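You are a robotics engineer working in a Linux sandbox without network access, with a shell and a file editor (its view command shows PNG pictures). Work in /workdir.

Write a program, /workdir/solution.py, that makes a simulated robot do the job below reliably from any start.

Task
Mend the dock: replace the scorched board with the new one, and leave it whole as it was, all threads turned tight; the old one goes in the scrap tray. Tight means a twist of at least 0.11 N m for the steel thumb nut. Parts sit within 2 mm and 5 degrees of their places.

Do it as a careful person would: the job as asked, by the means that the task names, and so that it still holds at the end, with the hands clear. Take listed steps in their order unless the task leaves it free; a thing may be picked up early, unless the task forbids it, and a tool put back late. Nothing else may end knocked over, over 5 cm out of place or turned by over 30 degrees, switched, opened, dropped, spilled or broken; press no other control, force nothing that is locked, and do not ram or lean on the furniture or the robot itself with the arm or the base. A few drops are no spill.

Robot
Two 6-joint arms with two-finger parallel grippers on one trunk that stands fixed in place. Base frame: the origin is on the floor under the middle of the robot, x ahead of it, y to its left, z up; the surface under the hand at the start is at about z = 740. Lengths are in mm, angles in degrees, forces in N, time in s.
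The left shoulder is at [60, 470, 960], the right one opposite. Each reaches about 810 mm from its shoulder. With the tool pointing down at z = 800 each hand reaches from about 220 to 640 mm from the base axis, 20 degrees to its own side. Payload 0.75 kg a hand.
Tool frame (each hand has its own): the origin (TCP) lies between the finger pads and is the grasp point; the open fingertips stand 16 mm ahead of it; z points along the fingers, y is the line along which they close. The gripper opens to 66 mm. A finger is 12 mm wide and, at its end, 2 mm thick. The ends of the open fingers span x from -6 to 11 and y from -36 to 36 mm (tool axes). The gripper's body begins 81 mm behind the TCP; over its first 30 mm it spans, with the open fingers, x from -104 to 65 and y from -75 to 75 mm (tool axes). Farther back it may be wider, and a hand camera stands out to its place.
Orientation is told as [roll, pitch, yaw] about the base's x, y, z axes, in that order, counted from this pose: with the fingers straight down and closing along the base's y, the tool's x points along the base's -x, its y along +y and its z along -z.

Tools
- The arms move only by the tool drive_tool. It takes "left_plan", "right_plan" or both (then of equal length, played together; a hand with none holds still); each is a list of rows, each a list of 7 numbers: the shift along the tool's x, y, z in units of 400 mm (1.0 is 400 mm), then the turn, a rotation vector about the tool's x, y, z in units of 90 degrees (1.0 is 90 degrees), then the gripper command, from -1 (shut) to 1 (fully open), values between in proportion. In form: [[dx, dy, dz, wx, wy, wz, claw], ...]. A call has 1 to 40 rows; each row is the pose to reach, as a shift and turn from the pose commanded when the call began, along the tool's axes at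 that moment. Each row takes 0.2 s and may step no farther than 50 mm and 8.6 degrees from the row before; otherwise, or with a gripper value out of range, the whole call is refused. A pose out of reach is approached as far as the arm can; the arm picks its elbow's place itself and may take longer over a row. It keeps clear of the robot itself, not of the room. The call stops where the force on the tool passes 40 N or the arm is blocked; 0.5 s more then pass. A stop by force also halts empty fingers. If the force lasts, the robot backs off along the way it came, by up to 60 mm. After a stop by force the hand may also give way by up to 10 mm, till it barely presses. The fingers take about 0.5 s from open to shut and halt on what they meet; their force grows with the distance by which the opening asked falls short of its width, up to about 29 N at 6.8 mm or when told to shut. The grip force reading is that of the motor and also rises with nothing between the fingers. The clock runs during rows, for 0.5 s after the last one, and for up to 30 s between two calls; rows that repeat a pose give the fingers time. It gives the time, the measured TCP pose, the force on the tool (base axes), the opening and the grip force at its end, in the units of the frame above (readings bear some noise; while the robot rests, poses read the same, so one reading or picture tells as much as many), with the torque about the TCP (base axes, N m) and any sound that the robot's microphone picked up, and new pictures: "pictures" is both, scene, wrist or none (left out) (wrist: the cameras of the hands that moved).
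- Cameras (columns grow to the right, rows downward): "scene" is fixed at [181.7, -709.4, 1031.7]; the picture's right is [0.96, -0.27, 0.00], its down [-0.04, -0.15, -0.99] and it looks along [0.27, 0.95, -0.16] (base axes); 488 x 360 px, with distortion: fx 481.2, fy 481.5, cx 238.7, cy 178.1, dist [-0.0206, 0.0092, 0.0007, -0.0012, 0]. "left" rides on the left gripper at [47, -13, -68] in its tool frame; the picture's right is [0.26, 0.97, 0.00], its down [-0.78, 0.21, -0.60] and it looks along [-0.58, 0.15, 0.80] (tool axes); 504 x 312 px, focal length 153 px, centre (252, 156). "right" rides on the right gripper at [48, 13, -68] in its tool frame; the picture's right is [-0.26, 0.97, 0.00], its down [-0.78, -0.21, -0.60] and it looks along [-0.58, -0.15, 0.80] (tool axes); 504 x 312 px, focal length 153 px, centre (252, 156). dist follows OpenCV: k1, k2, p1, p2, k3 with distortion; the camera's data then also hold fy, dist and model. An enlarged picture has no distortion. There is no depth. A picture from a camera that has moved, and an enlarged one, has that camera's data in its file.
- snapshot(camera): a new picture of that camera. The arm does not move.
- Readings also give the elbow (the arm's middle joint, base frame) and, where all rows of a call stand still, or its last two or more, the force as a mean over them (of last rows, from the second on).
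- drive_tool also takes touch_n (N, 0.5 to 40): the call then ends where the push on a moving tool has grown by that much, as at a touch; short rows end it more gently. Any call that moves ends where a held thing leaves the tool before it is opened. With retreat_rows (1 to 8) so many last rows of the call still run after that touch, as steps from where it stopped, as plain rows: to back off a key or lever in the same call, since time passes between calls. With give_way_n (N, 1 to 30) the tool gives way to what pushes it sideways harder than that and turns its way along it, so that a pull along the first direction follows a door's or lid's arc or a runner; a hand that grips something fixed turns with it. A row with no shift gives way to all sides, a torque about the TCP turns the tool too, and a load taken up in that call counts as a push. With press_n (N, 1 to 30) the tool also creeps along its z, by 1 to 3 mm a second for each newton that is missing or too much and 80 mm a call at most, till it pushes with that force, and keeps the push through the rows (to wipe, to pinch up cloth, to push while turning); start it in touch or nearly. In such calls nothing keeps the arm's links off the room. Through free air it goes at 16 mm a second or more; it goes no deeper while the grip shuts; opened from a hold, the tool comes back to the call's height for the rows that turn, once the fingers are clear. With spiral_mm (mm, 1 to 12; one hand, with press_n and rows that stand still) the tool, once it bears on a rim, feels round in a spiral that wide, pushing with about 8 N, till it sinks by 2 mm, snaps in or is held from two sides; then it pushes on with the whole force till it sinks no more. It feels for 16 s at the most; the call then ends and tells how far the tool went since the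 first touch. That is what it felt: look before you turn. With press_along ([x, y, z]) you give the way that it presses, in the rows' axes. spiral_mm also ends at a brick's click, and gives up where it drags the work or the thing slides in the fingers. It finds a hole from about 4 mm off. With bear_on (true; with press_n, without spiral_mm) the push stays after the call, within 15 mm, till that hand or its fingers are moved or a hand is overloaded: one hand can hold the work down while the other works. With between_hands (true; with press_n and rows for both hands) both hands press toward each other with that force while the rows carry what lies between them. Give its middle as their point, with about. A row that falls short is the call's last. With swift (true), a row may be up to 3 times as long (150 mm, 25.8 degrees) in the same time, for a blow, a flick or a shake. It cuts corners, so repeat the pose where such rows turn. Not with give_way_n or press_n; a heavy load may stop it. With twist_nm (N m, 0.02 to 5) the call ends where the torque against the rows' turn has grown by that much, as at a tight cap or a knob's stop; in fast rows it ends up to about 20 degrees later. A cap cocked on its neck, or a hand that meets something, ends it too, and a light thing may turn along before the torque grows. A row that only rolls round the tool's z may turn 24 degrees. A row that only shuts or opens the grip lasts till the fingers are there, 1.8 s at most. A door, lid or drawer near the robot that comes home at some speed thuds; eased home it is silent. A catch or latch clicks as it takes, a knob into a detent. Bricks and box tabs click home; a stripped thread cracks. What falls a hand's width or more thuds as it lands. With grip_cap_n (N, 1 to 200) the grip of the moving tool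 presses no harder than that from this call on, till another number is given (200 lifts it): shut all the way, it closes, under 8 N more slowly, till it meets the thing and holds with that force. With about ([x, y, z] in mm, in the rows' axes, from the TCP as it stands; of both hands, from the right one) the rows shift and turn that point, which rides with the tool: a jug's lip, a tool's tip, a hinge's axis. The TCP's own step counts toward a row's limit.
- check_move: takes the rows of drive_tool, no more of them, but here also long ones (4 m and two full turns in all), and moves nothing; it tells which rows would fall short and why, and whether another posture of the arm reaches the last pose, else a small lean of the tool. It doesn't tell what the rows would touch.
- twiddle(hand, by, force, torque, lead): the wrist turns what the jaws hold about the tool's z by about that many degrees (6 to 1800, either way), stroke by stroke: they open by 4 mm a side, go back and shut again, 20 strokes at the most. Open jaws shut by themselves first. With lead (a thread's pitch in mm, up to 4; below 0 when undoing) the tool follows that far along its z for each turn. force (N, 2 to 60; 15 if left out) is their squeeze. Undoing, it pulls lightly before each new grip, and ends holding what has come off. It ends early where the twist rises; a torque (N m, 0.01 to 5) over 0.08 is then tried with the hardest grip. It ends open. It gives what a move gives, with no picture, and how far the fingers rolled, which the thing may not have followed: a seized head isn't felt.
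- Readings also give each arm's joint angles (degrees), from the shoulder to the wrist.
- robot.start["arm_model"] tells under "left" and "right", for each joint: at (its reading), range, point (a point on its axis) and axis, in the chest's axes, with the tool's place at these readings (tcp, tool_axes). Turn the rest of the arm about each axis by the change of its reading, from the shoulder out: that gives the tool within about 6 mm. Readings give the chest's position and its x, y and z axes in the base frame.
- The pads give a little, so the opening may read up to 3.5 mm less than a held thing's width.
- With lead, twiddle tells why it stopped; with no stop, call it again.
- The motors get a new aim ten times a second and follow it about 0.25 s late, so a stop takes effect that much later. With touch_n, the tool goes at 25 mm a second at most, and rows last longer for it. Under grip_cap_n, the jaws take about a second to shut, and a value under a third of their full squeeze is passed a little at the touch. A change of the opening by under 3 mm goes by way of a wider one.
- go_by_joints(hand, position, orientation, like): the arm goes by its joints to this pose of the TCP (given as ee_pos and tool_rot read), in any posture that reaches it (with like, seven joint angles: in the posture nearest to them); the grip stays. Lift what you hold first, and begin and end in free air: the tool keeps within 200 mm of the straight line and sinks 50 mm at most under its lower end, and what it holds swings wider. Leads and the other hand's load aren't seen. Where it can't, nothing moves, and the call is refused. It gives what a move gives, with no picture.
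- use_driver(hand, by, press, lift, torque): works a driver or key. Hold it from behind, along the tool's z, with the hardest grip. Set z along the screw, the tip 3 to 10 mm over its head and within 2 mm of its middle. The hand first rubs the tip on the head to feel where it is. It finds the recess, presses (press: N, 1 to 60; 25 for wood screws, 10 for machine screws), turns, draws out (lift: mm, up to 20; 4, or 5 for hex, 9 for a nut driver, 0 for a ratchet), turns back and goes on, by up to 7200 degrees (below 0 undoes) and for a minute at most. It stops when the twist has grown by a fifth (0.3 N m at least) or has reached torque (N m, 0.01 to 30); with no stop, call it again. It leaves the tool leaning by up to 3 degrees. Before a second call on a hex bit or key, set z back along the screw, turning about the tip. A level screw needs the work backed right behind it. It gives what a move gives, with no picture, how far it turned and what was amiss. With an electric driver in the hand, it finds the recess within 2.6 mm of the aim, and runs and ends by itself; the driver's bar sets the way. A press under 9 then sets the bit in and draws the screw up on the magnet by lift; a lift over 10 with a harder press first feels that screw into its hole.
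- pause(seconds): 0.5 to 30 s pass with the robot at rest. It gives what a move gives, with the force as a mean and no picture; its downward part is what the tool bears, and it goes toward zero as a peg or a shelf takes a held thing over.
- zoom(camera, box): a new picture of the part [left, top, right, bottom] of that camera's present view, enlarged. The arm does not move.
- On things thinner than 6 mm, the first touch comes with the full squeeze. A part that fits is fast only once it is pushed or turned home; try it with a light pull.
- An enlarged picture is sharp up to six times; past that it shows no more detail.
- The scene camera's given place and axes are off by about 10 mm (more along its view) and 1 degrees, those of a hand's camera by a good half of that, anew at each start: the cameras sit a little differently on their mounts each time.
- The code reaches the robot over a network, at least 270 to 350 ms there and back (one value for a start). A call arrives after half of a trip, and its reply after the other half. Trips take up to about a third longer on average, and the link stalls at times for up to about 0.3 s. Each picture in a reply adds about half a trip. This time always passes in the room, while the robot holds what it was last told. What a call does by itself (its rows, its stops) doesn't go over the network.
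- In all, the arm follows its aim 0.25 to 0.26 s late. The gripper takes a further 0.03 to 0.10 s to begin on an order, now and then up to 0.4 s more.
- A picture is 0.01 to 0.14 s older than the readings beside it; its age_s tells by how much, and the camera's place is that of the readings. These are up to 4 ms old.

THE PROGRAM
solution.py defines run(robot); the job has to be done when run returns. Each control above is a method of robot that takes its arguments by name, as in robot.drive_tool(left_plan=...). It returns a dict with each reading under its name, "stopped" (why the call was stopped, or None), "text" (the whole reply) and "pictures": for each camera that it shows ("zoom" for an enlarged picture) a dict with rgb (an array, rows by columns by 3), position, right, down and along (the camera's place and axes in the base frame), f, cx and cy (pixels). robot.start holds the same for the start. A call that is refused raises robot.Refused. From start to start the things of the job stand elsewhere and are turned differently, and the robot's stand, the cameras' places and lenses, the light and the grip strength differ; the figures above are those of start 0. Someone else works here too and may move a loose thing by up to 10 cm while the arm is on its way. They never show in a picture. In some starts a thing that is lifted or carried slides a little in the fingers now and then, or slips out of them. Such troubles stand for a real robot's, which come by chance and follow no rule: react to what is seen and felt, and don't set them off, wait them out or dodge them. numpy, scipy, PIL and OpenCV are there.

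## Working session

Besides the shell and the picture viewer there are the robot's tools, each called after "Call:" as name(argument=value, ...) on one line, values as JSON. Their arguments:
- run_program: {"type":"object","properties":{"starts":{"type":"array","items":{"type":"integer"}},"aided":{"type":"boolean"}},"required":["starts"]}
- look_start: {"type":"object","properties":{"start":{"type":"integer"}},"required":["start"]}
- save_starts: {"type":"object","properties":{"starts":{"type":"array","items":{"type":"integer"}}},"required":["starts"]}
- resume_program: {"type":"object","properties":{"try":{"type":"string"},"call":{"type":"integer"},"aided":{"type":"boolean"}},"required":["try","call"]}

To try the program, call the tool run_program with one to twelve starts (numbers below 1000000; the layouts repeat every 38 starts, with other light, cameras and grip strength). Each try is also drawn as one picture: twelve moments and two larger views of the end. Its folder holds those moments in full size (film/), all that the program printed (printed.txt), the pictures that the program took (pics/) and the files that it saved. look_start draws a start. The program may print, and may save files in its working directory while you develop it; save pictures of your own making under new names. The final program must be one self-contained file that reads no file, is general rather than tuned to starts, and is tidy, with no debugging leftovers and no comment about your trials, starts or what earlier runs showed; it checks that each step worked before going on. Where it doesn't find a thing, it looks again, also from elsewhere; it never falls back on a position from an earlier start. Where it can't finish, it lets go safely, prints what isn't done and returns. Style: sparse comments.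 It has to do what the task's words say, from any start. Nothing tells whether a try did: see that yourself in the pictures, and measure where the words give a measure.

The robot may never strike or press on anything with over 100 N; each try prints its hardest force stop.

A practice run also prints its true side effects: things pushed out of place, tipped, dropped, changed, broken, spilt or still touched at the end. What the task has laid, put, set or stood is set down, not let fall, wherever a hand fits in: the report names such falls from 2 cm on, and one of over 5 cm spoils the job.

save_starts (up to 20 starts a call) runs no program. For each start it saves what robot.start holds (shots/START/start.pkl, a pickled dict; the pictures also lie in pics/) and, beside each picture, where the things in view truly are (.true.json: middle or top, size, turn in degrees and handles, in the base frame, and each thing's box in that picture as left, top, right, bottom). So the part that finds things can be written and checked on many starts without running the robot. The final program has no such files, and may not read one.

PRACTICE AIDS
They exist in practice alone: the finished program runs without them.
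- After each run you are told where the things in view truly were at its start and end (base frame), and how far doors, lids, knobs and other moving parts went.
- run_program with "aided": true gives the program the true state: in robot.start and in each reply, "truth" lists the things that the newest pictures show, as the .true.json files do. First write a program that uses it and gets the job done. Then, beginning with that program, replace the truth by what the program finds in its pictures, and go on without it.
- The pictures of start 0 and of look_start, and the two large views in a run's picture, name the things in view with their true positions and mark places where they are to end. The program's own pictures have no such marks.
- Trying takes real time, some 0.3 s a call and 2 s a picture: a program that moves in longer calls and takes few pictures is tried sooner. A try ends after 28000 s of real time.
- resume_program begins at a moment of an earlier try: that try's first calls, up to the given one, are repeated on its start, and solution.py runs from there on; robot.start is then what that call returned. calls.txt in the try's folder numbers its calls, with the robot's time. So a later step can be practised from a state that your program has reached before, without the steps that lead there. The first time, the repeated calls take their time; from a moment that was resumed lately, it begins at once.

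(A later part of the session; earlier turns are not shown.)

View /workdir/tmp/a.png

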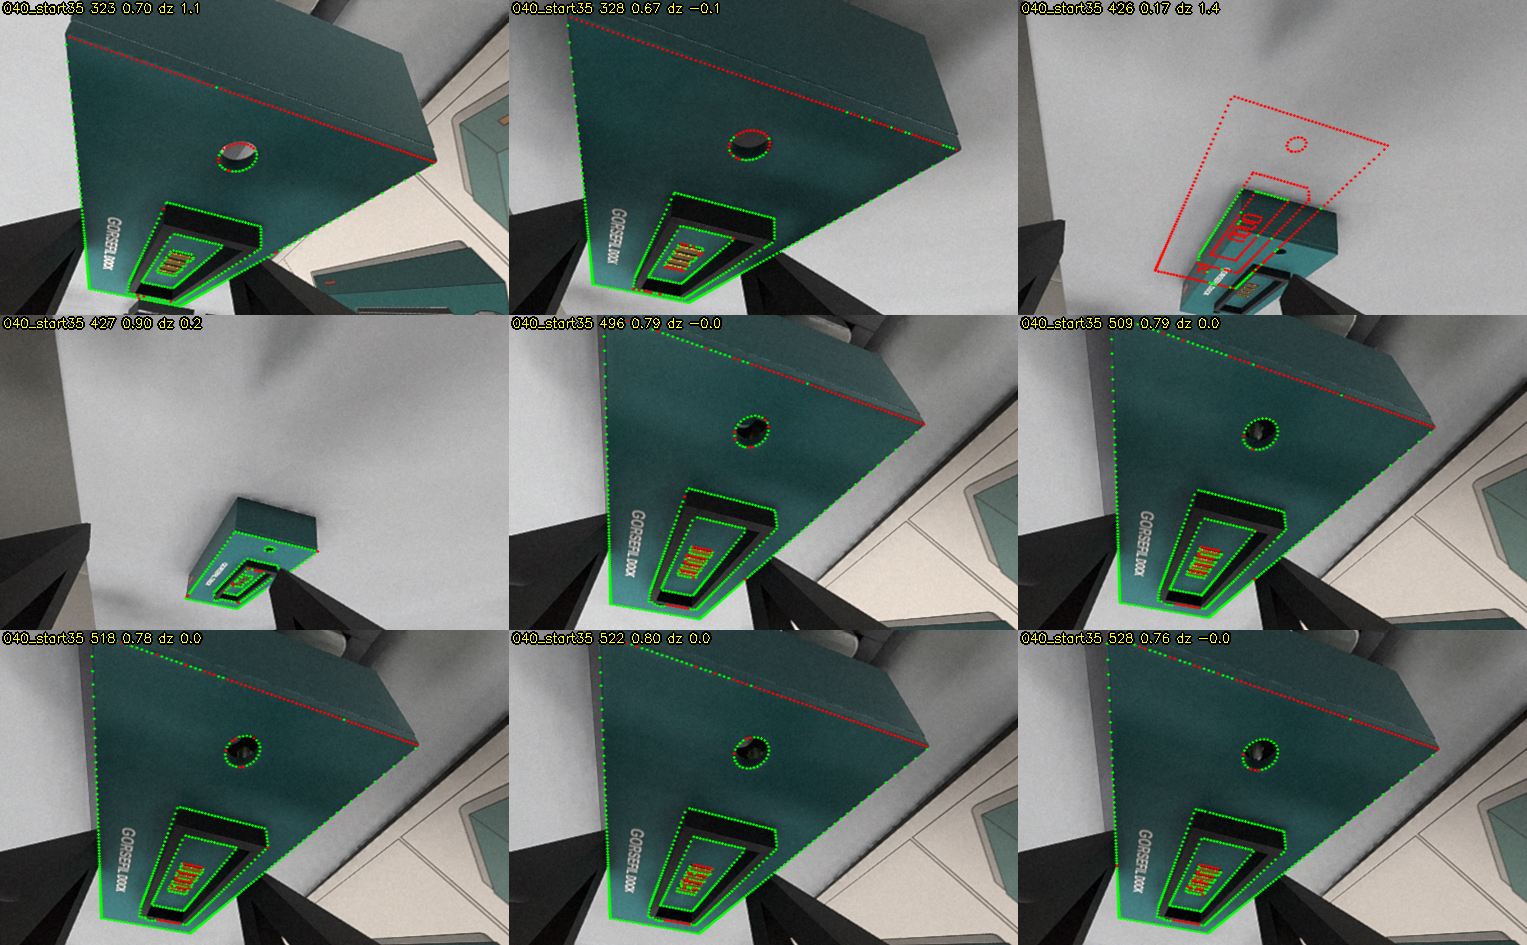

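```bash
cd /workdir; ls; ls dev tmp; wc -l dev/*.py | tail -40; cat dev/build.py
```

```text
dev
pics
runs
shots
solution.py
start0
tmp
dev:
arm.py
arm_old.py
build.py
dbg.py
devlib.py
devrun.py
e1.py
e10.py
e11.py
e12.py
e13.py
e14.py
e15.py
e16.py
e17.py
e18.py
e19.py
e2.py
e20.py
e21.py
e22.py
e23.py
e3.py
e4.py
e5.py
e6.py
e7.py
e8.py
e9.py
geo.py
job.py
kin0.py
lib0.py
models.py
models0.py
scene.py
shape.py
t1.py
t2.py
t3.py
t4.py
t5.py
vis.py

tmp:
a.png
arm_v2.py
b.png
b1.py
c.sh
click.py
devlib_v2.py
dl.py
ds.py
ds_BASE.pkl
ds_COVER.pkl
ds_FITTED_COVER.pkl
ds_NEW_BOARD.pkl
ds_NUT.pkl
ds_OLD_BOARD.pkl
ds_STUD.pkl
ds_TRAY.pkl
e.py
ed.py
edit1.py
f.py
fits1.pkl
fits2.pkl
g.py
j.py
job_v1.py
job_v2.py
k1.py
k2.py
k3.py
k4.py
k5.py
k6.py
l1.py
l2.py
l3.py
ld.py
m1.py
m2.py
m3.py
mont.py
mounts.pkl
n1.py
n2.py
o.sh
o1
o2
p1.py
p2.py
plot.py
r1.py
r2.py
reg.py
s.py
scene_v1.py
set7.pkl
t.sh
tab.py
trace.txt
v1.py
v10.py
v11.py
v2.py
v3.py
v4.py
v5.py
v6.py
v7.py
v8.py
v9.py
vis_old.py
vis_v2.py
    51 dev/devlib.py
    15 dev/devrun.py
    41 dev/e1.py
    41 dev/e10.py
    58 dev/e11.py
    56 dev/e12.py
    20 dev/e13.py
    25 dev/e14.py
    22 dev/e15.py
     6 dev/e16.py
    48 dev/e17.py
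    16 dev/e18.py
    21 dev/e19.py
    60 dev/e2.py
    22 dev/e20.py
    12 dev/e21.py
    17 dev/e22.py
    33 dev/e23.py
    24 dev/e3.py
    22 dev/e4.py
    81 dev/e5.py
    83 dev/e6.py
    24 dev/e7.py
    31 dev/e8.py
    21 dev/e9.py
    78 dev/geo.py
   549 dev/job.py
    24 dev/kin0.py
    53 dev/lib0.py
    72 dev/models.py
    34 dev/models0.py
   310 dev/scene.py
    81 dev/shape.py
    18 dev/t1.py
     8 dev/t2.py
    12 dev/t3.py
    21 dev/t4.py
     7 dev/t5.py
   270 dev/vis.py
  2957 total
import sys,re,base64
final='--final' in sys.argv
state=[a[8:] for a in sys.argv if a.startswith('--state=')]
mods=[a for a in sys.argv[1:] if not a.startswith('--')]
out=''
for m in ['geo','shape','vis','models','arm','scene']+mods:
    t=''
    for l in open(f'/workdir/dev/{m}.py'):
        if '#DEV' in l and (final or re.match(r'from \w+ import \*',l)): continue
        t+=l
    out+=t.strip('\n')+'\n\n\n'
if state: out+='STATE=%r\n'%base64.b64encode(open(state[0],'rb').read())
elif not final: out+='STATE=None\n'
compile(out,'solution.py','exec')
open('/workdir/solution.py','w').write(out.rstrip('\n')+'\n')
```

```bash
cd /workdir/dev; cat job.py
```

```text
from scene import *  #DEV
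# ---------------------------------------------------------------- moving parts

HOUSING = np.array([(x, y, -81) for x in (-104, 65) for y in (-75, -25, 25, 75)] + [(52, 0, -58)], float)
FULL_GRIP, LIGHT_GRIP, NUT_OPENING, FACE, TIGHT = 200, 5, 22, 45, 0.14
PINCH = np.array([NUT_HOLD.offset, 0, TIP - 4])
Move = namedtuple("Move", "cost arm grasp target final")


def grasp_at(height, offset, lean, turn):
    """The hand in a part's frame, with its fingertips at this height."""
    dip = 4 * np.cos(np.radians(lean)) + 5 * np.sin(np.radians(abs(lean)))
    return flat(0, 0, height + dip, turn) @ pose(R=rot(-lean * Y) @ DOWN) @ pose((-offset, 0, 4 - TIP))


def facing(part, arm, T):
    """A round part is taken to face away from the arm's shoulder."""
    return flat(T[..., 0, 3], T[..., 1, 3], T[..., 2, 3], arm.bearing(T)) if part.round else T


class Job(Scene):
    """A place is the base, the tray, or None for anywhere on the table."""

    berth, stop = None, None

    def effort(self, part, arm, grasp, T, slack=0.0):
        """The arm's strain with the part at these poses; infinite where the hand's housing would meet something."""
        hand = facing(part, arm, T) @ grasp
        strain = arm.strain(hand, slack)
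        if tilt_of(grasp) < 168 and np.isfinite(strain).any():
            points = np.swapaxes(hand[..., :3, :3] @ HOUSING.T + hand[..., :3, 3:], -1, -2)
            for other in self.resting(part):
                low = points[..., 2] < other.T[2, 3] + other.size[2] + 11 - slack
                above = other.covers(other.T, points, (10 if other is self.base else 30) - slack)
                strain = np.where((low & above).any(-1), np.inf, strain)
        return strain

    def grasps(self, part):
        """Each arm and grasp for a part, and how little its lean is to be liked."""
        if part.round:
            ways = [(0, lean, (lean / 10) ** 2) for lean in range(0, 37, 2)]
            ways += [(turn, lean, 4) for turn in (-70, 70) for lean in (0, -16) if not part.fitted]
        else:
            ways = [(turn, lean, (lean / 20) ** 2) for turn in (0, 180) for lean in range(-24, 41, 4)]
        for arm in self.arms:
            for turn, lean, cost in ways:
                yield arm, grasp_at(part.hold.height, part.hold.offset, lean, turn), cost

    def targets(self, part, place):
        if place is None:
            poses, costs = self.spots(part)
            for kept in (self.berth, self.stop):
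                if part.round and kept is not None:
                    costs = costs + 5 * self.cover.covers(kept, poses[:, :3, 3], 55)
            if part is self.cover and self.berth is not None:
                costs = costs + norm((poses - self.berth)[:, :2, 3]) / 15 + np.abs(yaw_of(poses @ inv(self.berth))) / 20
            return poses, costs + (0 if part.round else np.abs(wrap(yaw_of(poses) - yaw_of(part.T))) / 150)
        if place is self.base:
            return (place.T @ part.seat)[None], np.zeros(1)
        x, yaw, flip = (v.ravel() for v in np.meshgrid((0, -8, 8), (0, -10, 10, -20, 20), (0, 180)))
        return place.T @ flat(x, 0, TRAY_FLOOR, yaw + flip), np.abs(x) / 20 + (yaw / 18) ** 2

    def best_move(self, part, place, shunned=()):
        """A part's next move: to the place, or to a stop on the table from which another grasp gets it there."""
        if self.arm.load is part:
            ways, slack = [(self.arm, inv(self.arm.held), 0.0)], 8.0
        else:
            ways, slack = [(arm, grasp, cost + self.effort(part, arm, grasp, part.T) + 0.2 * (arm is not self.arm))
                           for arm, grasp, cost in self.grasps(part)], 0.0

        def moves(poses, costs, final):
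            for arm, grasp, cost in ways:
                if np.isfinite(cost) and len(poses):
                    total = cost + costs + self.effort(part, arm, grasp, poses, slack if place and final else 0.0)
                    yield Move(total.min(), arm, grasp, facing(part, arm, poses[total.argmin()]), final)

        poses, costs = self.targets(part, place)
        for T in shunned:
            costs = np.where(norm((poses - T)[:, :2, 3]) < 40, np.inf, costs)
        options = [Move(np.inf, None, None, None, False), *moves(poses, costs, True)]
        if place and min(move.cost for move in options) > 5:
            stops, stop_costs = self.targets(part, None)
            onward = np.full(len(stops), np.inf)
            for arm, grasp, cost in self.grasps(part):
                cost += (costs + self.effort(part, arm, grasp, poses)).min()
                if np.isfinite(cost):
                    onward = np.minimum(onward, cost + self.effort(part, arm, grasp, stops, -8.0))
            options += moves(stops, stop_costs + onward + 1, False)
        return min(options, key=lambda move: move.cost)

    def choose_berth(self):
        """Choose a place for the cover that leaves a way for both boards; True if there is one."""
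        cover, home, tried, ways = self.cover, self.cover.T, [], []
        self.berth = None
        while len(tried) < 12:
            aside = self.best_move(cover, None, tried)
            if aside.cost + 5 >= min((way[0] for way in ways), default=np.inf):
                break
            tried.append(aside.target)
            cover.T = aside.target
            fit = self.best_move(self.new, self.base)
            cost = aside.cost + fit.cost + (self.best_move(self.old, self.tray).cost if self.old.fitted else 2)
            cover.T = home
            if np.isfinite(cost):
                ways.append((cost, aside.target, None if fit.final else fit.target))
        _, self.berth, self.stop = min(ways, key=lambda way: way[0], default=(None,) * 3)
        print("    berth", len(tried), [(round(w[0], 1), w[1][:2, 3]) for w in ways])  #DEV
        return bool(ways)

    def plan(self, part, place):
        best = self.best_move(part, place)
        if best.arm is None:
            raise Hopeless(f"no arm can take the {part.name} where it must go")
        print("    plan", part.name, best.arm.name, "cost %.1f lean %.0f" % (best.cost, 180 - tilt_of(best.grasp)), best.target[:3, 3], round(yaw_of(best.target)), best.final)  #DEV
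        return best

    def hover(self, part, hand, opening):
        """Come to rest a little above the pose that hand() gives, and look at the part from there."""
        self.visit(part, hand(), opening)
        self.travel(shifted(hand(), 34 * Z))
        self.arm.move(shifted(hand(), 22 * Z), 5)
        self.sight(part, 1.5 * FINE, ROUGH)

    def approach(self, part, grasp):
        """Bring the open fingers round a part."""
        arm = self.arm

        def hand(height=0.0):
            return facing(part, arm, part.T) @ pose(height * Z) @ grasp

        self.hover(self.face if part.fitted else part, hand, part.hold.opening)
        arm.descend([hand(18), hand(14)])
        self.sight(part, FINE, ROUGH)
        arm.move(hand(13))
        arm.settle(1.5)
        arm.descend([hand(4), hand()])
        if arm.error()[2] < -3:
            raise Failure(f"the fingers met something beside the {part.name}")
        arm.settle(1.2, height=2.0)

    def check_hold(self):
        """Make sure that the load is in the fingers, and see how it sits there."""
        arm, part = self.arm, self.arm.load
        slight, large = np.array([(2, 2, 2, 1, 3, 1), (6, 3, 8, 3, 15, 3)]) * (1, 1, 1, 1, 1, 0.01 if part.round else 1)
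        if abs(arm.gap - part.hold.gap) < 4:
            for height, doubt in ((0, slight), (0, large), (5, large), (-5, large)):
                found = arm.see(part.shape, shifted(arm.T @ arm.held, height * Z), doubt, in_hand=True)
                if found.merit > 0.65:
                    arm.held = inv(arm.T) @ found.T
                    return
        raise Failure(f"the {part.name} does not sit in the fingers")

    def close_on(self, part):
        arm = self.arm
        before = arm.error()
        arm.grip(0, grip_cap_n=FULL_GRIP)
        if abs(arm.gap - part.hold.gap) > 3:
            arm.grip(part.hold.opening)
            raise Failure(f"the fingers missed the {part.name}")
        arm.held = inv(arm.T) @ facing(part, arm, part.T)
        arm.held[1, 3] = 0.0
        if part.fitted:
            arm.ease((arm.error() - before) * (1, 1, 0))

    def take(self, part, grasp):
        if part.round and part.fitted:
            self.unscrew(part)
        else:
            self.approach(part, grasp)
        self.close_on(part)
        if part.fitted and part.round:
            self.try_lift(part)
        elif part.fitted and part is self.cover:
            self.arm.draw_up(part.hold.entry - 3)
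        elif part.fitted:
            self.draw_off(part)
        self.arm.load, part.fitted = part, False
        self.rise()
        self.check_hold()

    def drags_dock(self, start, height):
        """Lift a board this far from where the hand was; True if the dock then hangs on it by the pins."""
        arm, rest = self.arm, self.base.T
        arm.lift(start[2, 3] + height)
        tipped = rest @ turned(np.eye(4), 1.3 * height * X, np.array([0, -28, -7]))
        view = arm.shoot(self.base.area(rest, 8))
        level = arm.see(BASE, rest, (4, 4, 2, 0.5, 0.5, 1), view=view)
        tipped = arm.see(BASE, tipped, (4, 4, 3, 4, 2, 2), view=view)
        print("    drags", level.merit, tipped.merit, tilt_of(tipped.T)); tr()  #DEV
        return tipped.merit > level.merit and tilt_of(tipped.T) > 3.5

    def draw_off(self, part):
        """Lift a board off its pins, on which it binds if the hand strays lengthwise."""
        arm, lengthwise, aside = self.arm, self.base.T[:3, 0], 0.0
        for _ in range(6):
            down, start, arm.load = arm.goal, arm.T, part
            arm.move(shifted(down, 5 * Z + aside * lengthwise), 2)
            if not any(self.drags_dock(start, height) for height in (4.5, 9.5)):
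                return
            aside -= 1.5 * np.sign((arm.T - start)[:3, 3] @ lengthwise)
            arm.lower(down, np.arange(4, -6, -2.0))
            self.release(part.T, part.hold.opening)
            arm.settle(1.0)
            self.close_on(part)
        arm.grip(part.hold.opening)
        raise Failure(f"the {part.name} binds on its pins")

    def release(self, T, opening):
        """Let go of the load, which rests at T."""
        arm = self.arm
        arm.ease(arm.error()[2] * Z)
        arm.grip(opening)
        arm.load.T, arm.load = T, None

    def is_bare(self, part, T):
        arm, points = self.arm, part.area(T, 14, 4)
        self.travel(arm.vantage(points, self.aloft(T @ inv(arm.held))))
        view = arm.shoot(points)
        pixels = view.project(points)
        shown = view.inside(pixels)
        for step in ((-9, -9), (-9, 9), (9, -9), (9, 9)):
            shown &= np.isinf(view.cast(arm.bodies(arm.T) + self.around(part, T), pixels + step)[0])
        coloured = sample(np.max(view.colour, axis=0), pixels[None])[0] > 0.6
        print("    bare", shown.sum(), (shown & coloured).sum())  #DEV
        return (shown & coloured).sum() < 2

    def set_down(self, part, T, tray=None):
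        arm = self.arm
        self.travel(T @ inv(arm.held))
        arm.move(shifted(T @ inv(arm.held), 26 * Z), 6)
        self.check_hold()
        if tray:
            inside = inv(tray.T) @ T
            self.sight(tray, 1.5 * FINE, ROUGH)
            T = tray.T @ inside
        hand = T @ inv(arm.held)
        arm.descend([shifted(hand, height * Z) for height in (20, 10)])
        if not arm.lower(hand, np.arange(8, -18, -2.0)):
            raise Failure(f"nothing bears the {part.name}")
        rest = arm.T @ arm.held
        print("    touch at %.1f" % (rest - T)[2, 3])  #DEV
        if (rest - T)[2, 3] > 10:
            self.free &= ~part.covers(T, CELLS)
            raise Failure(f"something lies under the {part.name}")
        arm.correct(shifted(arm.T, (T - rest)[2, 3] * Z))
        self.release(flat(*rest[:2, 3], T[2, 3], yaw_of(rest)), part.hold.opening)
        arm.move(shifted(arm.goal, 26 * Z), 4)
        self.sight(part, FINE, ROUGH)

    def aim(self, part):
        """Look once more at the pins or the stud that the load is about to go over; True if they were where expected."""
        before = self.base.T
        if part is self.new:
            self.sight(self.base, np.array([6, 6, 3, 0.2, 0.2, 0.2]), ROUGH)
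        elif part.round:
            foot = before @ pose(part.seat[0, 3] * X)
            tip = apply(foot, STUD_TOP * Z)
            found, likeness = self.arm.shoot(circle(*tip[:2], 12, tip[2])).against_teal((STUD, foot), tip)
            print("    stud %.2f" % likeness, found - tip)  #DEV
            if likeness > 0.5:
                self.put_dock(shifted(before, found - tip))
            if likeness < 0.8:
                return False
        return norm((self.base.T - before)[:3, 3]) < 3

    def work_down(self, part, seat):
        """Lower the load; where it lands on top of its pins or studs, draw it across them, lane by lane."""
        arm, entry, holes = self.arm, part.hold.entry, part.hold.holes
        outward, across = flat(0, 0, 0, arm.bearing(seat))[:3, :2].T
        width = 0.9 if part.round else 1.5

        def heights():
            return (apply(arm.T @ arm.held, holes) - apply(seat, holes))[:, 2]

        for lane, back in ((0, 0.3), (0, 2), (1, 2), (-1, 2), (2, 2), (-2, 2)):
            hand = shifted(seat, width * (lane * across - back * outward)) @ inv(arm.held)
            arm.move(shifted(hand, (entry + 3) * Z), 2)
            arm.settle(0.6, apply(arm.held, holes))
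            arm.lower(hand, np.arange(entry + 1, -9, -2.0))
            print("    lands at", (apply(arm.T @ arm.held, holes) - apply(seat, holes)).round(1).tolist(), lane)  #DEV
            if heights().mean() > 0.4 * entry and arm.drag(outward, width * (back + 2.5)):
                arm.lower(arm.goal, np.arange(-2, -entry - 9, -2.0))
            self.check_hold()
            print("    rests at", (apply(arm.T @ arm.held, holes) - apply(seat, holes)).round(1).tolist())  #DEV
            if np.abs(heights()).max() < 0.5 * entry and np.ptp(heights()) < 3:
                return True
            arm.ease(arm.error())
            arm.draw_up(entry + 1 - min(heights().min(), entry))
        return False

    def insert(self, part):
        """Put the load over its pins or studs."""
        arm, entry = self.arm, part.hold.entry

        def seat():
            return facing(part, arm, self.base.T @ part.seat)

        def hand(height):
            return shifted(seat(), height * Z) @ inv(arm.held)

        for _ in range(3):
            self.recall(self.base)
            if part is not self.cover:
                self.visit(self.face, hand(0))
            self.travel(hand(entry + 34))
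            for _ in range(3):
                arm.move(hand(entry + (26 if part.round else 14)), 4)
                self.check_hold()
                if self.aim(part):
                    break
            arm.descend([hand(entry + 9), hand(entry + 5)])
            self.check_hold()
            if self.work_down(part, seat()):
                self.release(seat(), NUT_OPENING if part.round else part.hold.opening)
                part.fitted = True
                return
            if part.round:
                self.try_lift(part)
            self.rise()
        raise Failure(f"the {part.name} would not go on")

    def put(self, part, place):
        """Set the load down; True if that is at the place."""
        for _ in range(4):
            move = self.plan(part, place)
            if move.final and place is self.base:
                self.insert(part)
                return True
            if move.final and place is self.tray:
                self.visit(place, move.target @ move.grasp)
                move = self.plan(part, place)
                if move.final:
                    self.set_down(part, move.target, place)
                    return True
            self.recall(self.base)
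            if self.is_bare(part, move.target):
                self.set_down(part, move.target)
                return move.final
            self.free &= ~part.covers(move.target, CELLS, 10)
        raise Failure(f"there is no room for the {part.name}")

    def recover(self, part):
        """After a failed step, empty the hand and learn where the part is."""
        arm = self.arm
        if arm.load:
            arm.grip(0)
            if abs(arm.gap - part.hold.gap) < 4:
                self.put(part, None)
                return
        arm.grip(max(part.hold.opening, arm.gap))
        if arm.load:
            last = arm.T @ arm.held
            arm.load, part.T = None, flat(*last[:2, 3], TABLE_TOP, yaw_of(last))
            self.find(part)
        self.rise()

    def shift(self, part, place):
        """Move a part once; True if it is then at the place."""
        if part.fitted and place is self.base:
            return True
        if not self.arm.load:
            if place is self.tray and place.covers(place.T, part.area(part.T)).all():
                return True
            if part is self.cover and place and part.T[2, 3] > TABLE_TOP + 1:
                return self.shift(part, None) and False
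            if part.colour == GREEN and self.best_move(part, place).arm is None and self.choose_berth():
                self.bring(self.cover, None)
            move = self.plan(part, place)
            self.use(move.arm)
            if part is self.cover and place and move.final:
                # The cover will hide the base from the hand that carries it.
                self.hover(self.base, lambda: self.base.T @ move.grasp, part.hold.opening)
            self.take(part, move.grasp)
        return self.put(part, place)

    def bring(self, part, place):
        failed = False
        for _ in range(8):
            try:
                if failed:
                    self.recover(part)
                failed = False
                if self.shift(part, place):
                    if part.round and place:
                        self.screw(part)
                    return
            except Hopeless:
                raise
            except Failure as failure:
                print(f"Trying again: {failure}.")
                tr(); save(self, self.done)  #DEV
                failed = not isinstance(failure, Moved)
        raise Failure(f"too many tries with the {part.name} failed")

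    # ------------------------------------------------------------ the thumb nuts

    def spindle(self, nut):
        """The pose of the hand that turns a nut, leaning no more than keeps the elbow bent."""
        arm, height = self.arm, COVER_TOP + 3.5 + 0.4 * (nut.seat[2, 3] - COVER_TOP)
        tips = flat(*nut.T[:2, 3], self.base.T[2, 3] + height, arm.bearing(nut.T))
        for lean in range(30):
            hand = tips @ pose(4 * Z, rot(-lean * Y) @ DOWN) @ pose(-PINCH)
            if norm(apply(arm.as_read(hand), -WRIST * Z) - arm.shoulder) < 564 + lean:
                break
        return hand

    def wind_back(self, hand):
        """Let go of a nut and turn the hand above this pose, where the open fingers clear the cover's frame."""
        arm = self.arm
        if arm.opening != NUT_OPENING:
            arm.grip(NUT_OPENING)
        arm.lift(hand[2, 3] + 8, 3)
        arm.move(shifted(hand, 10 * Z))

    def note_height(self, nut, height):
        nut.seat[2, 3] = COVER_TOP + np.clip(height, 0, THREAD)
        self.put_dock(self.base.T)

    def gauge(self, nut):
        """Come over a nut on its stud, and see how far it stands above the cover."""
        arm = self.arm
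        arm.grip(max(NUT_OPENING, arm.opening))
        self.visit(self.cover, self.spindle(nut), NUT_OPENING)
        self.travel(shifted(self.spindle(nut), 34 * Z))
        for height, doubt in ((24, 9), (13, 4)):
            arm.descend([shifted(self.spindle(nut), height * Z)])
            found = arm.see(NUT, nut.T, (doubt, doubt, 4, 0.3, 0.3, 0.01), self.around(nut))
            if found.merit < 0.6:
                self.find(nut)
                raise Moved("a thumb nut was not seen on its stud")
            self.put_dock(shifted(self.base.T, (found.T - nut.T)[:3, 3] * (1, 1, 0)))
        print("    gauge %.1f of %.1f" % ((found.T - self.base.T)[2, 3] - COVER_TOP, nut.seat[2, 3] - COVER_TOP)); tr()  #DEV
        return (found.T - self.base.T)[2, 3] - COVER_TOP

    def stroke(self, nut, angle, torque=None):
        """Turn a nut anticlockwise in one grip: a light one, or a hard one up to a torque; True if that was met."""
        arm = self.arm
        start, *arc = arm.arc(self.spindle(nut), PINCH, np.linspace(-angle / 2, angle / 2, 17), abs(angle) == FACE)
        self.wind_back(start)
        arm.descend([shifted(start, 3 * Z), start])
        arm.settle(2.0, height=2.0)
        arm.way[1] = 0.15
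        arm.grip(0, grip_cap_n=FULL_GRIP if torque else LIGHT_GRIP)
        met = arm.follow([(T, 30) for T in arc], **({"twist_nm": torque} if torque else {}))
        if TRUTH[0]: arm.shoot(apply(nut.T, NUT.points), 60); print("    stroke", angle, "lean %.0f" % (180 - tilt_of(start))); tr()  #DEV
        if abs(arm.gap - nut.hold.gap) > 3:
            raise Failure("the fingers slid off a thumb nut")
        self.note_height(nut, nut.seat[2, 3] - COVER_TOP + PITCH * angle / 360)
        return met

    def spin(self, nut, height):
        """Run a loose nut to this height; odd numbers of its faces bring each new grip onto two of them."""
        while faces := round((height + COVER_TOP - nut.seat[2, 3]) / PITCH * 360 / FACE):
            self.stroke(nut, np.sign(faces) * FACE * max(n for n in (1, 3, 5, 7) if n <= abs(faces)))

    def unscrew(self, nut):
        """End with the nut in the grip: let go at the thread's end, it may catch again."""
        self.gauge(nut)
        for _ in range(4):
            while nut.seat[2, 3] < COVER_TOP + 0.15:
                self.stroke(nut, FACE, 0.6)
            self.spin(nut, THREAD - 0.1)
            height = self.gauge(nut)
            if height > THREAD - 0.9:
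                self.spin(nut, THREAD)
                return self.stroke(nut, FACE)
            self.note_height(nut, height if height > 0.8 else 0)
        raise Failure("a thumb nut would not come undone")

    def try_lift(self, nut):
        """Lift a nut till its stud shows under it, and put it back if the dock comes along instead."""
        arm, down, arm.load = self.arm, self.arm.goal, nut
        arm.draw_up(self.base.T[2, 3] + STUD_TOP + 10 - (arm.T @ arm.held)[2, 3])
        stud = np.vstack([circle(nut.seat[0, 3], 0, 1.6, z) for z in np.arange(COVER_TOP, STUD_TOP)])
        view = arm.shoot(apply(self.base.T, stud), 20)
        pixels = view.project(apply(self.base.T, stud))
        shown = np.isinf(view.cast(arm.bodies(arm.T), pixels)[0])
        teal = sample(view.colour[TEAL], pixels[None])[0] > 0.35
        print("    risen", shown.sum(), (shown & teal).sum()); tr()  #DEV
        if (shown & teal).sum() > 0.85 * shown.sum():
            # Tipping has drawn the dock off the far stops of its holder.
            down = shifted(down, 2.5 * unit((self.base.T - nut.T)[:3, 3] * (1, 1, 0)))
            arm.descend([shifted(down, height * Z) for height in (11, 8, 6)])
            arm.lower(down, np.arange(4, -9, -2.0))
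            self.release(nut.T, NUT_OPENING)
            nut.fitted = True
            self.note_height(nut, THREAD - 0.2)
            raise Failure("a thumb nut was caught on its thread")

    def screw(self, nut):
        self.gauge(nut)
        for _ in range(3):
            self.stroke(nut, -FACE)
            self.spin(nut, 0)
            height = self.gauge(nut)
            if height < 1.0:
                return self.tighten(nut)
            self.note_height(nut, height - 0.3)
        raise Failure("a thumb nut would not run down its thread")

    def tighten(self, nut):
        for _ in range(16):
            if self.stroke(nut, -FACE, TIGHT):
                self.stroke(nut, -FACE, 1.5 * TIGHT)
                if self.gauge(nut) < 1.3:
                    return self.rise()
        raise Failure("a thumb nut would not come tight")

    # ------------------------------------------------------------ the whole job

    def stand_clear(self):
        """Set down whatever is still held, and take the hand away."""
        arm = self.arm or self.arms[0]
        with suppress(Failure):
            if arm.load:
                self.put(arm.load, None)
        with suppress(Failure):
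            if arm.load:
                arm.lower(arm.goal, np.arange(-3, TABLE_TOP - arm.goal[2, 3], -3.0))
        with suppress(Failure):
            arm.grip(min(66, arm.gap + 10))
            arm.load = None
            self.use(None)

    def steps(self):
        first, second = self.nuts
        return [("find the things", self.survey),
                ("choose a place for the cover", self.choose_berth),
                ("take off the first thumb nut", lambda: self.bring(first, None)),
                ("take off the second thumb nut", lambda: self.bring(second, None)),
                ("lift off the cover", lambda: self.bring(self.cover, None)),
                ("put the scorched board in the tray", lambda: self.bring(self.old, self.tray)),
                ("fit the new board", lambda: self.bring(self.new, self.base)),
                ("put the cover back", lambda: self.bring(self.cover, self.base)),
                ("tighten the second thumb nut", lambda: self.bring(second, self.base)),
                ("tighten the first thumb nut", lambda: self.bring(first, self.base))]


def run(robot):
    job = Job(robot)
    steps = job.steps()
    try:
        while steps:
            steps[0][1]()
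            steps.pop(0)
        print("The dock is mended.")
    except Failure as failure:
        print(f"Stopped: {failure}. Not done: {', '.join(name for name, _ in steps)}.")
    job.stand_clear()
```

```bash
cd /workdir/dev; cat arm.py
```

```text
from models import *  #DEV
# ---------------------------------------------------------------- one arm and its camera

LOG = []  #DEV
LINK, WRIST, REACH, TRUNK_FRONT = 302.9, 200.0, 586.0, 182.0
BULK = np.array([(x, y, -90) for x in (-25, 25) for y in (-76, 76)] + [(60, 0, -100)], float)


class Failure(Exception):
    """A step did not work."""


class Chain:
    """The six joints of an arm, in the frame of its readings."""

    def __init__(self, start, name):
        model, used = start["arm_model"][name], [0, 1, 3, 4, 5, 6]
        self.home = np.array(model["at"])[used]
        self.points = np.array(model["point"])[used] + start["chest position"]
        self.axes = unit(np.array(model["axis"])[used])
        self.tool = pose(np.add(model["tcp"], start["chest position"]),
                         Rotation.from_matrix(np.transpose(model["tool_axes"])).as_matrix())

    def links(self, q):
        T = [np.eye(4)]
        for R, point in zip(rot(self.axes * (q - self.home)[:, None]), self.points):
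            T.append(T[-1] @ pose(point - R @ point, R))
        return T

    def forward(self, q):
        return self.links(q)[-1] @ self.tool

    def jacobian(self, q, point):
        links = self.links(q)
        axes = np.array([L[:3, :3] @ a for L, a in zip(links, self.axes)])
        levers = point - np.array([apply(L, p) for L, p in zip(links, self.points)])
        return np.vstack([np.radians(np.cross(axes, levers)).T, axes.T])

    def solve(self, T, q):
        for _ in range(60):
            here = self.forward(q)
            miss = np.r_[T[:3, 3] - here[:3, 3], rotvec(T @ inv(here))]
            if np.abs(miss).max() < 1e-3 and q[2] > 15 and q[4] > 5:
                return np.r_[q[:5], np.clip(wrap(q[5]), -173, 173)]
            step = np.linalg.lstsq(self.jacobian(q, here[:3, 3]), miss, rcond=None)[0]
            q = q + step / max(1.0, np.abs(step).max() / 20)
        raise Failure("a pose is out of reach")


class Arm:
    """Poses are the readings, corrected by what the hand's camera has seen of level things."""

    def __init__(self, robot, name):
        self.robot, self.name, self.reply = robot, name, robot.start
        self.side = 1 if name == "left" else -1
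        self.chain = Chain(robot.start, name)
        self.shoulder = self.chain.points[1]
        self.reading, self.offset, self.skew, self.corrections = self.read(), np.zeros(3), np.eye(3), {}
        self.goal, self.opening = self.reading, 66.0
        self.command, self.wanted, self.way, self.lag = self.joints, self.joints, np.zeros(6), np.zeros(6)
        self.adrift = True
        picture = robot.start["pictures"][name]
        self.mount = self.given_mount = inv(self.reading) @ camera_pose(picture)
        self.lens, self.tint = View(picture, self.mount), None
        self.load, self.held = None, None

    def get(self, key):
        return np.array(self.reply[f"{self.name}_{key}"], float)

    def read(self):
        R = Rotation.from_euler("xyz", self.get("tool_rot"), degrees=True).as_matrix()
        return pose(self.get("ee_pos"), R @ DOWN)

    @property
    def joints(self):
        return self.chain.solve(self.reading, np.delete(self.get("joint angles"), 2))

    @property
    def T(self):
        return self.as_true(self.reading)

    @property
    def gap(self):
        return float(self.get("finger_gap"))

    def as_true(self, T):
        return pose(T[:3, 3] + self.offset, self.skew @ T[:3, :3])

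    def as_read(self, T):
        return pose(T[:3, 3] - self.offset, self.skew.T @ T[:3, :3])

    def adopt(self, offset, skew):
        goal = self.as_read(self.goal)
        self.offset, self.skew = offset, skew
        self.goal = self.as_true(goal)

    def correct(self, T):
        """Take T as the hand's true pose now."""
        self.adopt((T - self.reading)[:3, 3], T[:3, :3] @ self.reading[:3, :3].T)

    def bearing(self, T):
        away = T[..., :3, 3] - self.offset - self.shoulder
        return np.degrees(np.arctan2(away[..., 1], away[..., 0]))

    def strain(self, T, slack=0.0):
        """How awkward these poses are for the arm; infinite where it cannot take them."""
        closing, along = T[..., :3, 1] @ self.skew, T[..., :3, 2] @ self.skew
        wrist = T[..., :3, 3] - self.offset - WRIST * along - self.shoulder
        reach, across = norm(wrist), unit(np.cross(Z, wrist))
        bend = np.sqrt(np.maximum(LINK ** 2 - reach ** 2 / 4, 0))[..., None]
        hinge = np.cross(unit(wrist / 2 + bend * np.cross(across, unit(wrist))), along)
        roll = np.degrees(np.arccos(np.clip((unit(hinge) * closing).sum(-1), -1, 1)))
        room = (self.skew[:, 0] @ T[..., :3, :3] @ BULK.T).min(-1) + T[..., 0, 3] - self.offset[0] - TRUNK_FRONT
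        able = (reach < REACH + slack) & (reach > 200) & (room > -slack)
        able &= ((hinge * across).sum(-1) > 0.3) & (roll < 165 + slack)
        return np.where(able, ramp(reach, 520, REACH) ** 2 + ramp(room, 40, 0) / 2 + reach / 1000 + roll / 400, np.inf)

    def call(self, control, **arguments):
        try:
            self.reply = getattr(self.robot, control)(**arguments)
        except self.robot.Refused as refusal:
            self.start_afresh()
            raise Failure(f"a move of the {self.name} arm was refused ({refusal})")
        self.reading = self.read()
        log_call(self, control, arguments)  #DEV

    def start_afresh(self):
        self.goal, self.wanted, self.way, self.lag = self.T, self.joints, np.zeros(6), np.zeros(6)
        self.command, self.adrift = self.wanted + self.lead(self.wanted), True

    def anchor(self):
        """Make the commanded pose known, by an absolute move to where the hand is."""
        self.start_afresh()
        T = self.chain.forward(self.command)
        angles = Rotation.from_matrix(T[:3, :3] @ DOWN).as_euler("xyz", degrees=True)
        self.call("go_by_joints", hand=self.name, position=T[:3, 3].tolist(), orientation=angles.tolist(),
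                  like=np.insert(self.command, 2, 0).tolist())
        self.adrift = False

    def lead(self, q):
        """How far the joints' commands must run ahead to make up for weight and friction."""
        load = norm((apply(self.chain.forward(q), -WRIST * Z) - self.shoulder)[:2]) / 500
        return self.lag + (0, -1.09 * load, -0.5, 0, 0, 0) + self.way * (0.1, 0.84 * load, 0.28, 0.1, 0.12, 0.25)

    def play(self, legs, **options):
        """Go through legs (joints, opening or None, rows at least); True if the twist asked for ended them."""
        path = []
        for end, opening, least in legs:
            self.opening = self.opening if opening is None else opening
            change = end - self.wanted
            n = int(np.ceil(max(least, np.abs(change[[0, 3, 4, 5]]).sum() / 23, np.abs(change[:5]).max() / 5)))
            for k in range(1, n + 1):
                self.way = np.clip(self.way + change / n / (0.4, 0.25, 0.6, 1, 1, 1), -1, 1)
                q = self.wanted + change * k / n
                path.append((q + self.lead(q), self.opening))
            self.wanted = end
        for k in range(0, len(path), 40):
            part, origin = path[k:k + 40], inv(self.chain.forward(self.command))
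            steps = [(origin @ self.chain.forward(q), opening) for q, opening in part]
            rows = [[float(v) for v in (*d[:3, 3] / 400, *rotvec(d) / 90, np.clip(opening / 33 - 1, -1, 1))]
                    for d, opening in steps]
            self.command = part[-1][0]
            self.call("drive_tool", **{f"{self.name}_plan": rows}, swift=True, **options)
            if self.reply["stopped"] or "out of reach" in self.reply["text"]:
                self.start_afresh()
                if "twist_nm" in options and "torque" in str(self.reply["stopped"]):
                    return True
                raise Failure(f"the {self.name} arm fell short ({self.reply['stopped']})")
        return False

    def follow(self, legs, opening=None, **options):
        """Go through legs (pose, mm a row)."""
        q, here, plan = self.wanted, self.goal, []
        for T, step in legs:
            q = self.chain.solve(self.as_read(T), q)
            plan.append((q, opening, max(1.0, norm(T[:3, 3] - here[:3, 3]) / step)))
            here = T
        self.goal = here
        return self.play(plan, **options)

    def move(self, T, step=30.0, opening=None):
        self.follow([(T, step)], opening)

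    def grip(self, opening, **options):
        self.play([(self.wanted, opening, 2)], **options)

    def arc(self, T, point, angles, plumb):
        """Poses turned round a point of the hand by waist and wrist alone, about the plumb line or the hand's axis."""
        T, used = self.as_read(T), [0, 3, 5]
        middle, pivot = self.chain.solve(T, self.wanted), apply(T, point)
        J = self.chain.jacobian(middle, pivot)
        rates = np.linalg.lstsq(np.vstack([J[:3], self.skew @ J[3:]])[:, used], np.r_[0, 0, 0, Z], rcond=None)[0]
        for angle in angles:
            q = middle.copy()
            q[used] += angle * (rates if plumb else self.side * Z)
            q[[0, 4]] += np.linalg.solve(J[:2, [0, 4]], (pivot - apply(self.chain.forward(q), point))[:2])
            yield self.as_true(self.chain.forward(q))

    def error(self, points=TIP * Z):
        return apply(self.goal, points) - apply(self.T, points)

    def trim(self, sideways=0.5, height=0.5):
        """Make up for part of the present error with the waist, the shoulder and the wrist."""
        used = [0, 1, 4, 5]
        J = self.chain.jacobian(self.wanted, apply(self.reading, TIP * Z))[np.ix_([0, 1, 2, 5], used)]
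        miss = np.r_[self.error(), rotvec(self.goal @ inv(self.T))[2]] * (sideways, sideways, height, sideways)
        self.lag[used] = np.clip(self.lag[used] + np.linalg.solve(J, miss), -2.5, 2.5)

    def settle(self, within, points=TIP * Z, height=np.inf):
        """Nudge the hand till these points of it are that near to their goal, sideways and in height."""
        for _ in range(12):
            error = self.error()
            level = abs(error[2]) < height
            if level and norm(self.error(points)[..., :2]).max() < within:
                return
            self.trim(min(0.5, 0.8 / norm(error[:2])), 0.0 if level else 0.35)
            self.way[1] = -0.1 if level else -0.7 * np.sign(error[2])
            self.play([(self.wanted, None, 1)])
        if norm(self.error(points)[..., :2]).max() > within + 2 or abs(self.error()[2]) > height + 2:
            raise Failure(f"something holds the {self.name} hand off its place")

    def descend(self, poses):
        """Go slowly through these poses, making up for part of the error before each."""
        for T in poses:
            self.trim(0.35, 0.5)
            self.move(T, 3.0)

    def lower(self, T, heights):
        """Go down through these heights over T till something bears the hand; True if it does."""
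        free, force = -np.inf, np.inf
        for height in heights:
            free, force = max(free, min(self.error()[2], 1)), min(force, self.get("contact_force")[2])
            self.move(shifted(T, height * Z), 1.0)
            short = free - self.error()[2]
            if short > 3.5 or short > 1.2 and self.get("contact_force")[2] > max(5, force + 3):
                return True
        return False

    def drag(self, way, length):
        """Swing the hand from the wrist, this far along what bears it or till it sinks; True if it does."""
        start, top = self.goal, self.T[2, 3]
        for _ in range(int(length) + 5):
            self.move(turned(self.goal, np.degrees(np.cross(way, Z)) / WRIST, apply(self.goal, -WRIST * Z)), 0.5)
            if self.T[2, 3] < top - 1.2:
                return True
            if (self.T - start)[:3, 3] @ way > length:
                break
            self.goal = shifted(self.goal, -max(0.0, self.error()[2] + 2.2) * Z)
        return False

    def draw_up(self, by):
        """Raise the hand in short steps, keeping it right over the place where it is."""
        top, stray = self.T[2, 3] + by, self.error() * (1, 1, 0)
        self.trim(1.0, 0.0)
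        self.goal = shifted(self.goal, -stray)
        for _ in range(int(by) + 4):
            if self.T[2, 3] < top:
                self.trim(0.6, 0.0)
                self.move(shifted(self.goal, 2 * Z), 1.0)

    def lift(self, top, beyond=0.8):
        """Raise the hand till it truly is at this height."""
        for _ in range(5):
            if self.T[2, 3] < top:
                self.move(shifted(self.goal, (top - self.T[2, 3] + beyond) * Z), 1.2 + beyond)

    def ease(self, by):
        """Stop pushing: take this much of the error off the goal."""
        self.goal = shifted(self.goal, -by)
        self.wanted, self.way[1] = self.chain.solve(self.as_read(self.goal), self.wanted), 0.0
        self.play([(self.wanted, None, 1)])

    def bodies(self, T, opening=None):
        hand = [(fingers(opening or self.gap), T)]
        return hand + [(self.load.shape, T @ self.held)] if self.load else hand

    def vantage(self, points, near, opening=None):
        """The pose, level with the one given, from which the camera best sees these points."""
        steps = np.arange(-200, 201, 20)
        shifts = np.array([(x, y, 0) for x in steps for y in steps], float)
        shifts = shifts[np.isfinite(self.strain(np.array([shifted(near, d) for d in shifts]), 8))]
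        if not len(shifts):
            raise Failure(f"the {self.name} hand cannot get near enough to look")
        self.lens.cam = near @ self.mount
        pixels = self.lens.project(points - shifts[:, None]).reshape(-1, 2)
        shown = self.lens.inside(pixels, 4)
        shown[shown] = np.isinf(self.lens.cast(self.bodies(near, opening), pixels[shown])[0])
        return shifted(near, shifts[np.argmax(shown.reshape(len(shifts), -1).mean(1) - norm(shifts) / 400)])

    def shoot(self, points=None, margin=8.0):
        """A picture of these points, enlarged as far as they allow."""
        self.lens.cam = self.T @ self.mount
        size = self.lens.size.astype(float)
        low, high = np.zeros(2), size
        if points is not None:
            pixels = self.lens.project(points)
            low, high = np.clip(pixels.min(0) - margin, 0, size), np.clip(pixels.max(0) + margin, 0, size)
        half = size / 2 * np.clip(((high - low) / size).max(), 1 / 6, 1)
        middle = np.clip((low + high) / 2, half, size - half)
        reply = self.robot.zoom(camera=self.name, box=[float(v) for v in (*(middle - half), *(middle + half))])
        picture = reply["pictures"]["zoom"]
        self.reading = camera_pose(picture) @ inv(self.given_mount)
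        log_zoom(self, reply)  #DEV
        detail = 0 if points is None else picture["f"] / norm(np.mean(points, axis=0) - self.lens.cam[:3, 3])
        return View(picture, self.T @ self.mount, self.tint, 2 if detail > 4.5 and np.ptp(points, axis=0).max() < 30 else 1)

    def see(self, shape, T, doubt, others=(), view=None, spread=None, in_hand=False):
        """Fit a body that should lie near T."""
        if view is None:
            scale = self.lens.f / norm(apply(T, shape.middle) - (self.T @ self.mount)[:3, 3])
            view = self.shoot(apply(T, shape.points), 3 + 1.3 * scale * doubt[0])
        hand = self.bodies(self.T)
        if in_hand:
            T = hand.pop()[1]
        found = Fitter([view], [shape], T, [*hand, *others], doubt).best(spread)
        note(self, shape, T, doubt, [*hand[1:], *others], spread, found)  #DEV
        return found

    def calibrate(self):
        """Find how the camera sits on the hand, from the outline of the fingers at two openings."""
        views, shapes = [], []
        for opening in (34, 62):
            self.grip(opening)
            views.append(self.shoot(apply(self.T, [(4, -38, 30), (4, 38, 30), (-5, 0, -15)]), 14))
            views[-1].cam = self.mount
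            shapes.append(fingers(self.gap))
        best = Fit(np.eye(4))
        for start in np.vstack([np.zeros(3), 6 * np.eye(3), -6 * np.eye(3)]):
            found = Fitter(views, shapes, pose(start), (), (7, 7, 7, 0.5, 0.5, 0.5), self.mount[:3, 3]).best()
            best = max(best, found, key=lambda f: f.merit)
            if best.merit > 0.85:
                break
        print("    mount", best.score, best.support, best.T[:3, 3], rotvec(best.T))  #DEV
        if best.merit > 0.6:
            self.mount, self.tint = inv(best.T) @ self.mount, views[-1].tint
        return best.merit > 0.85
```

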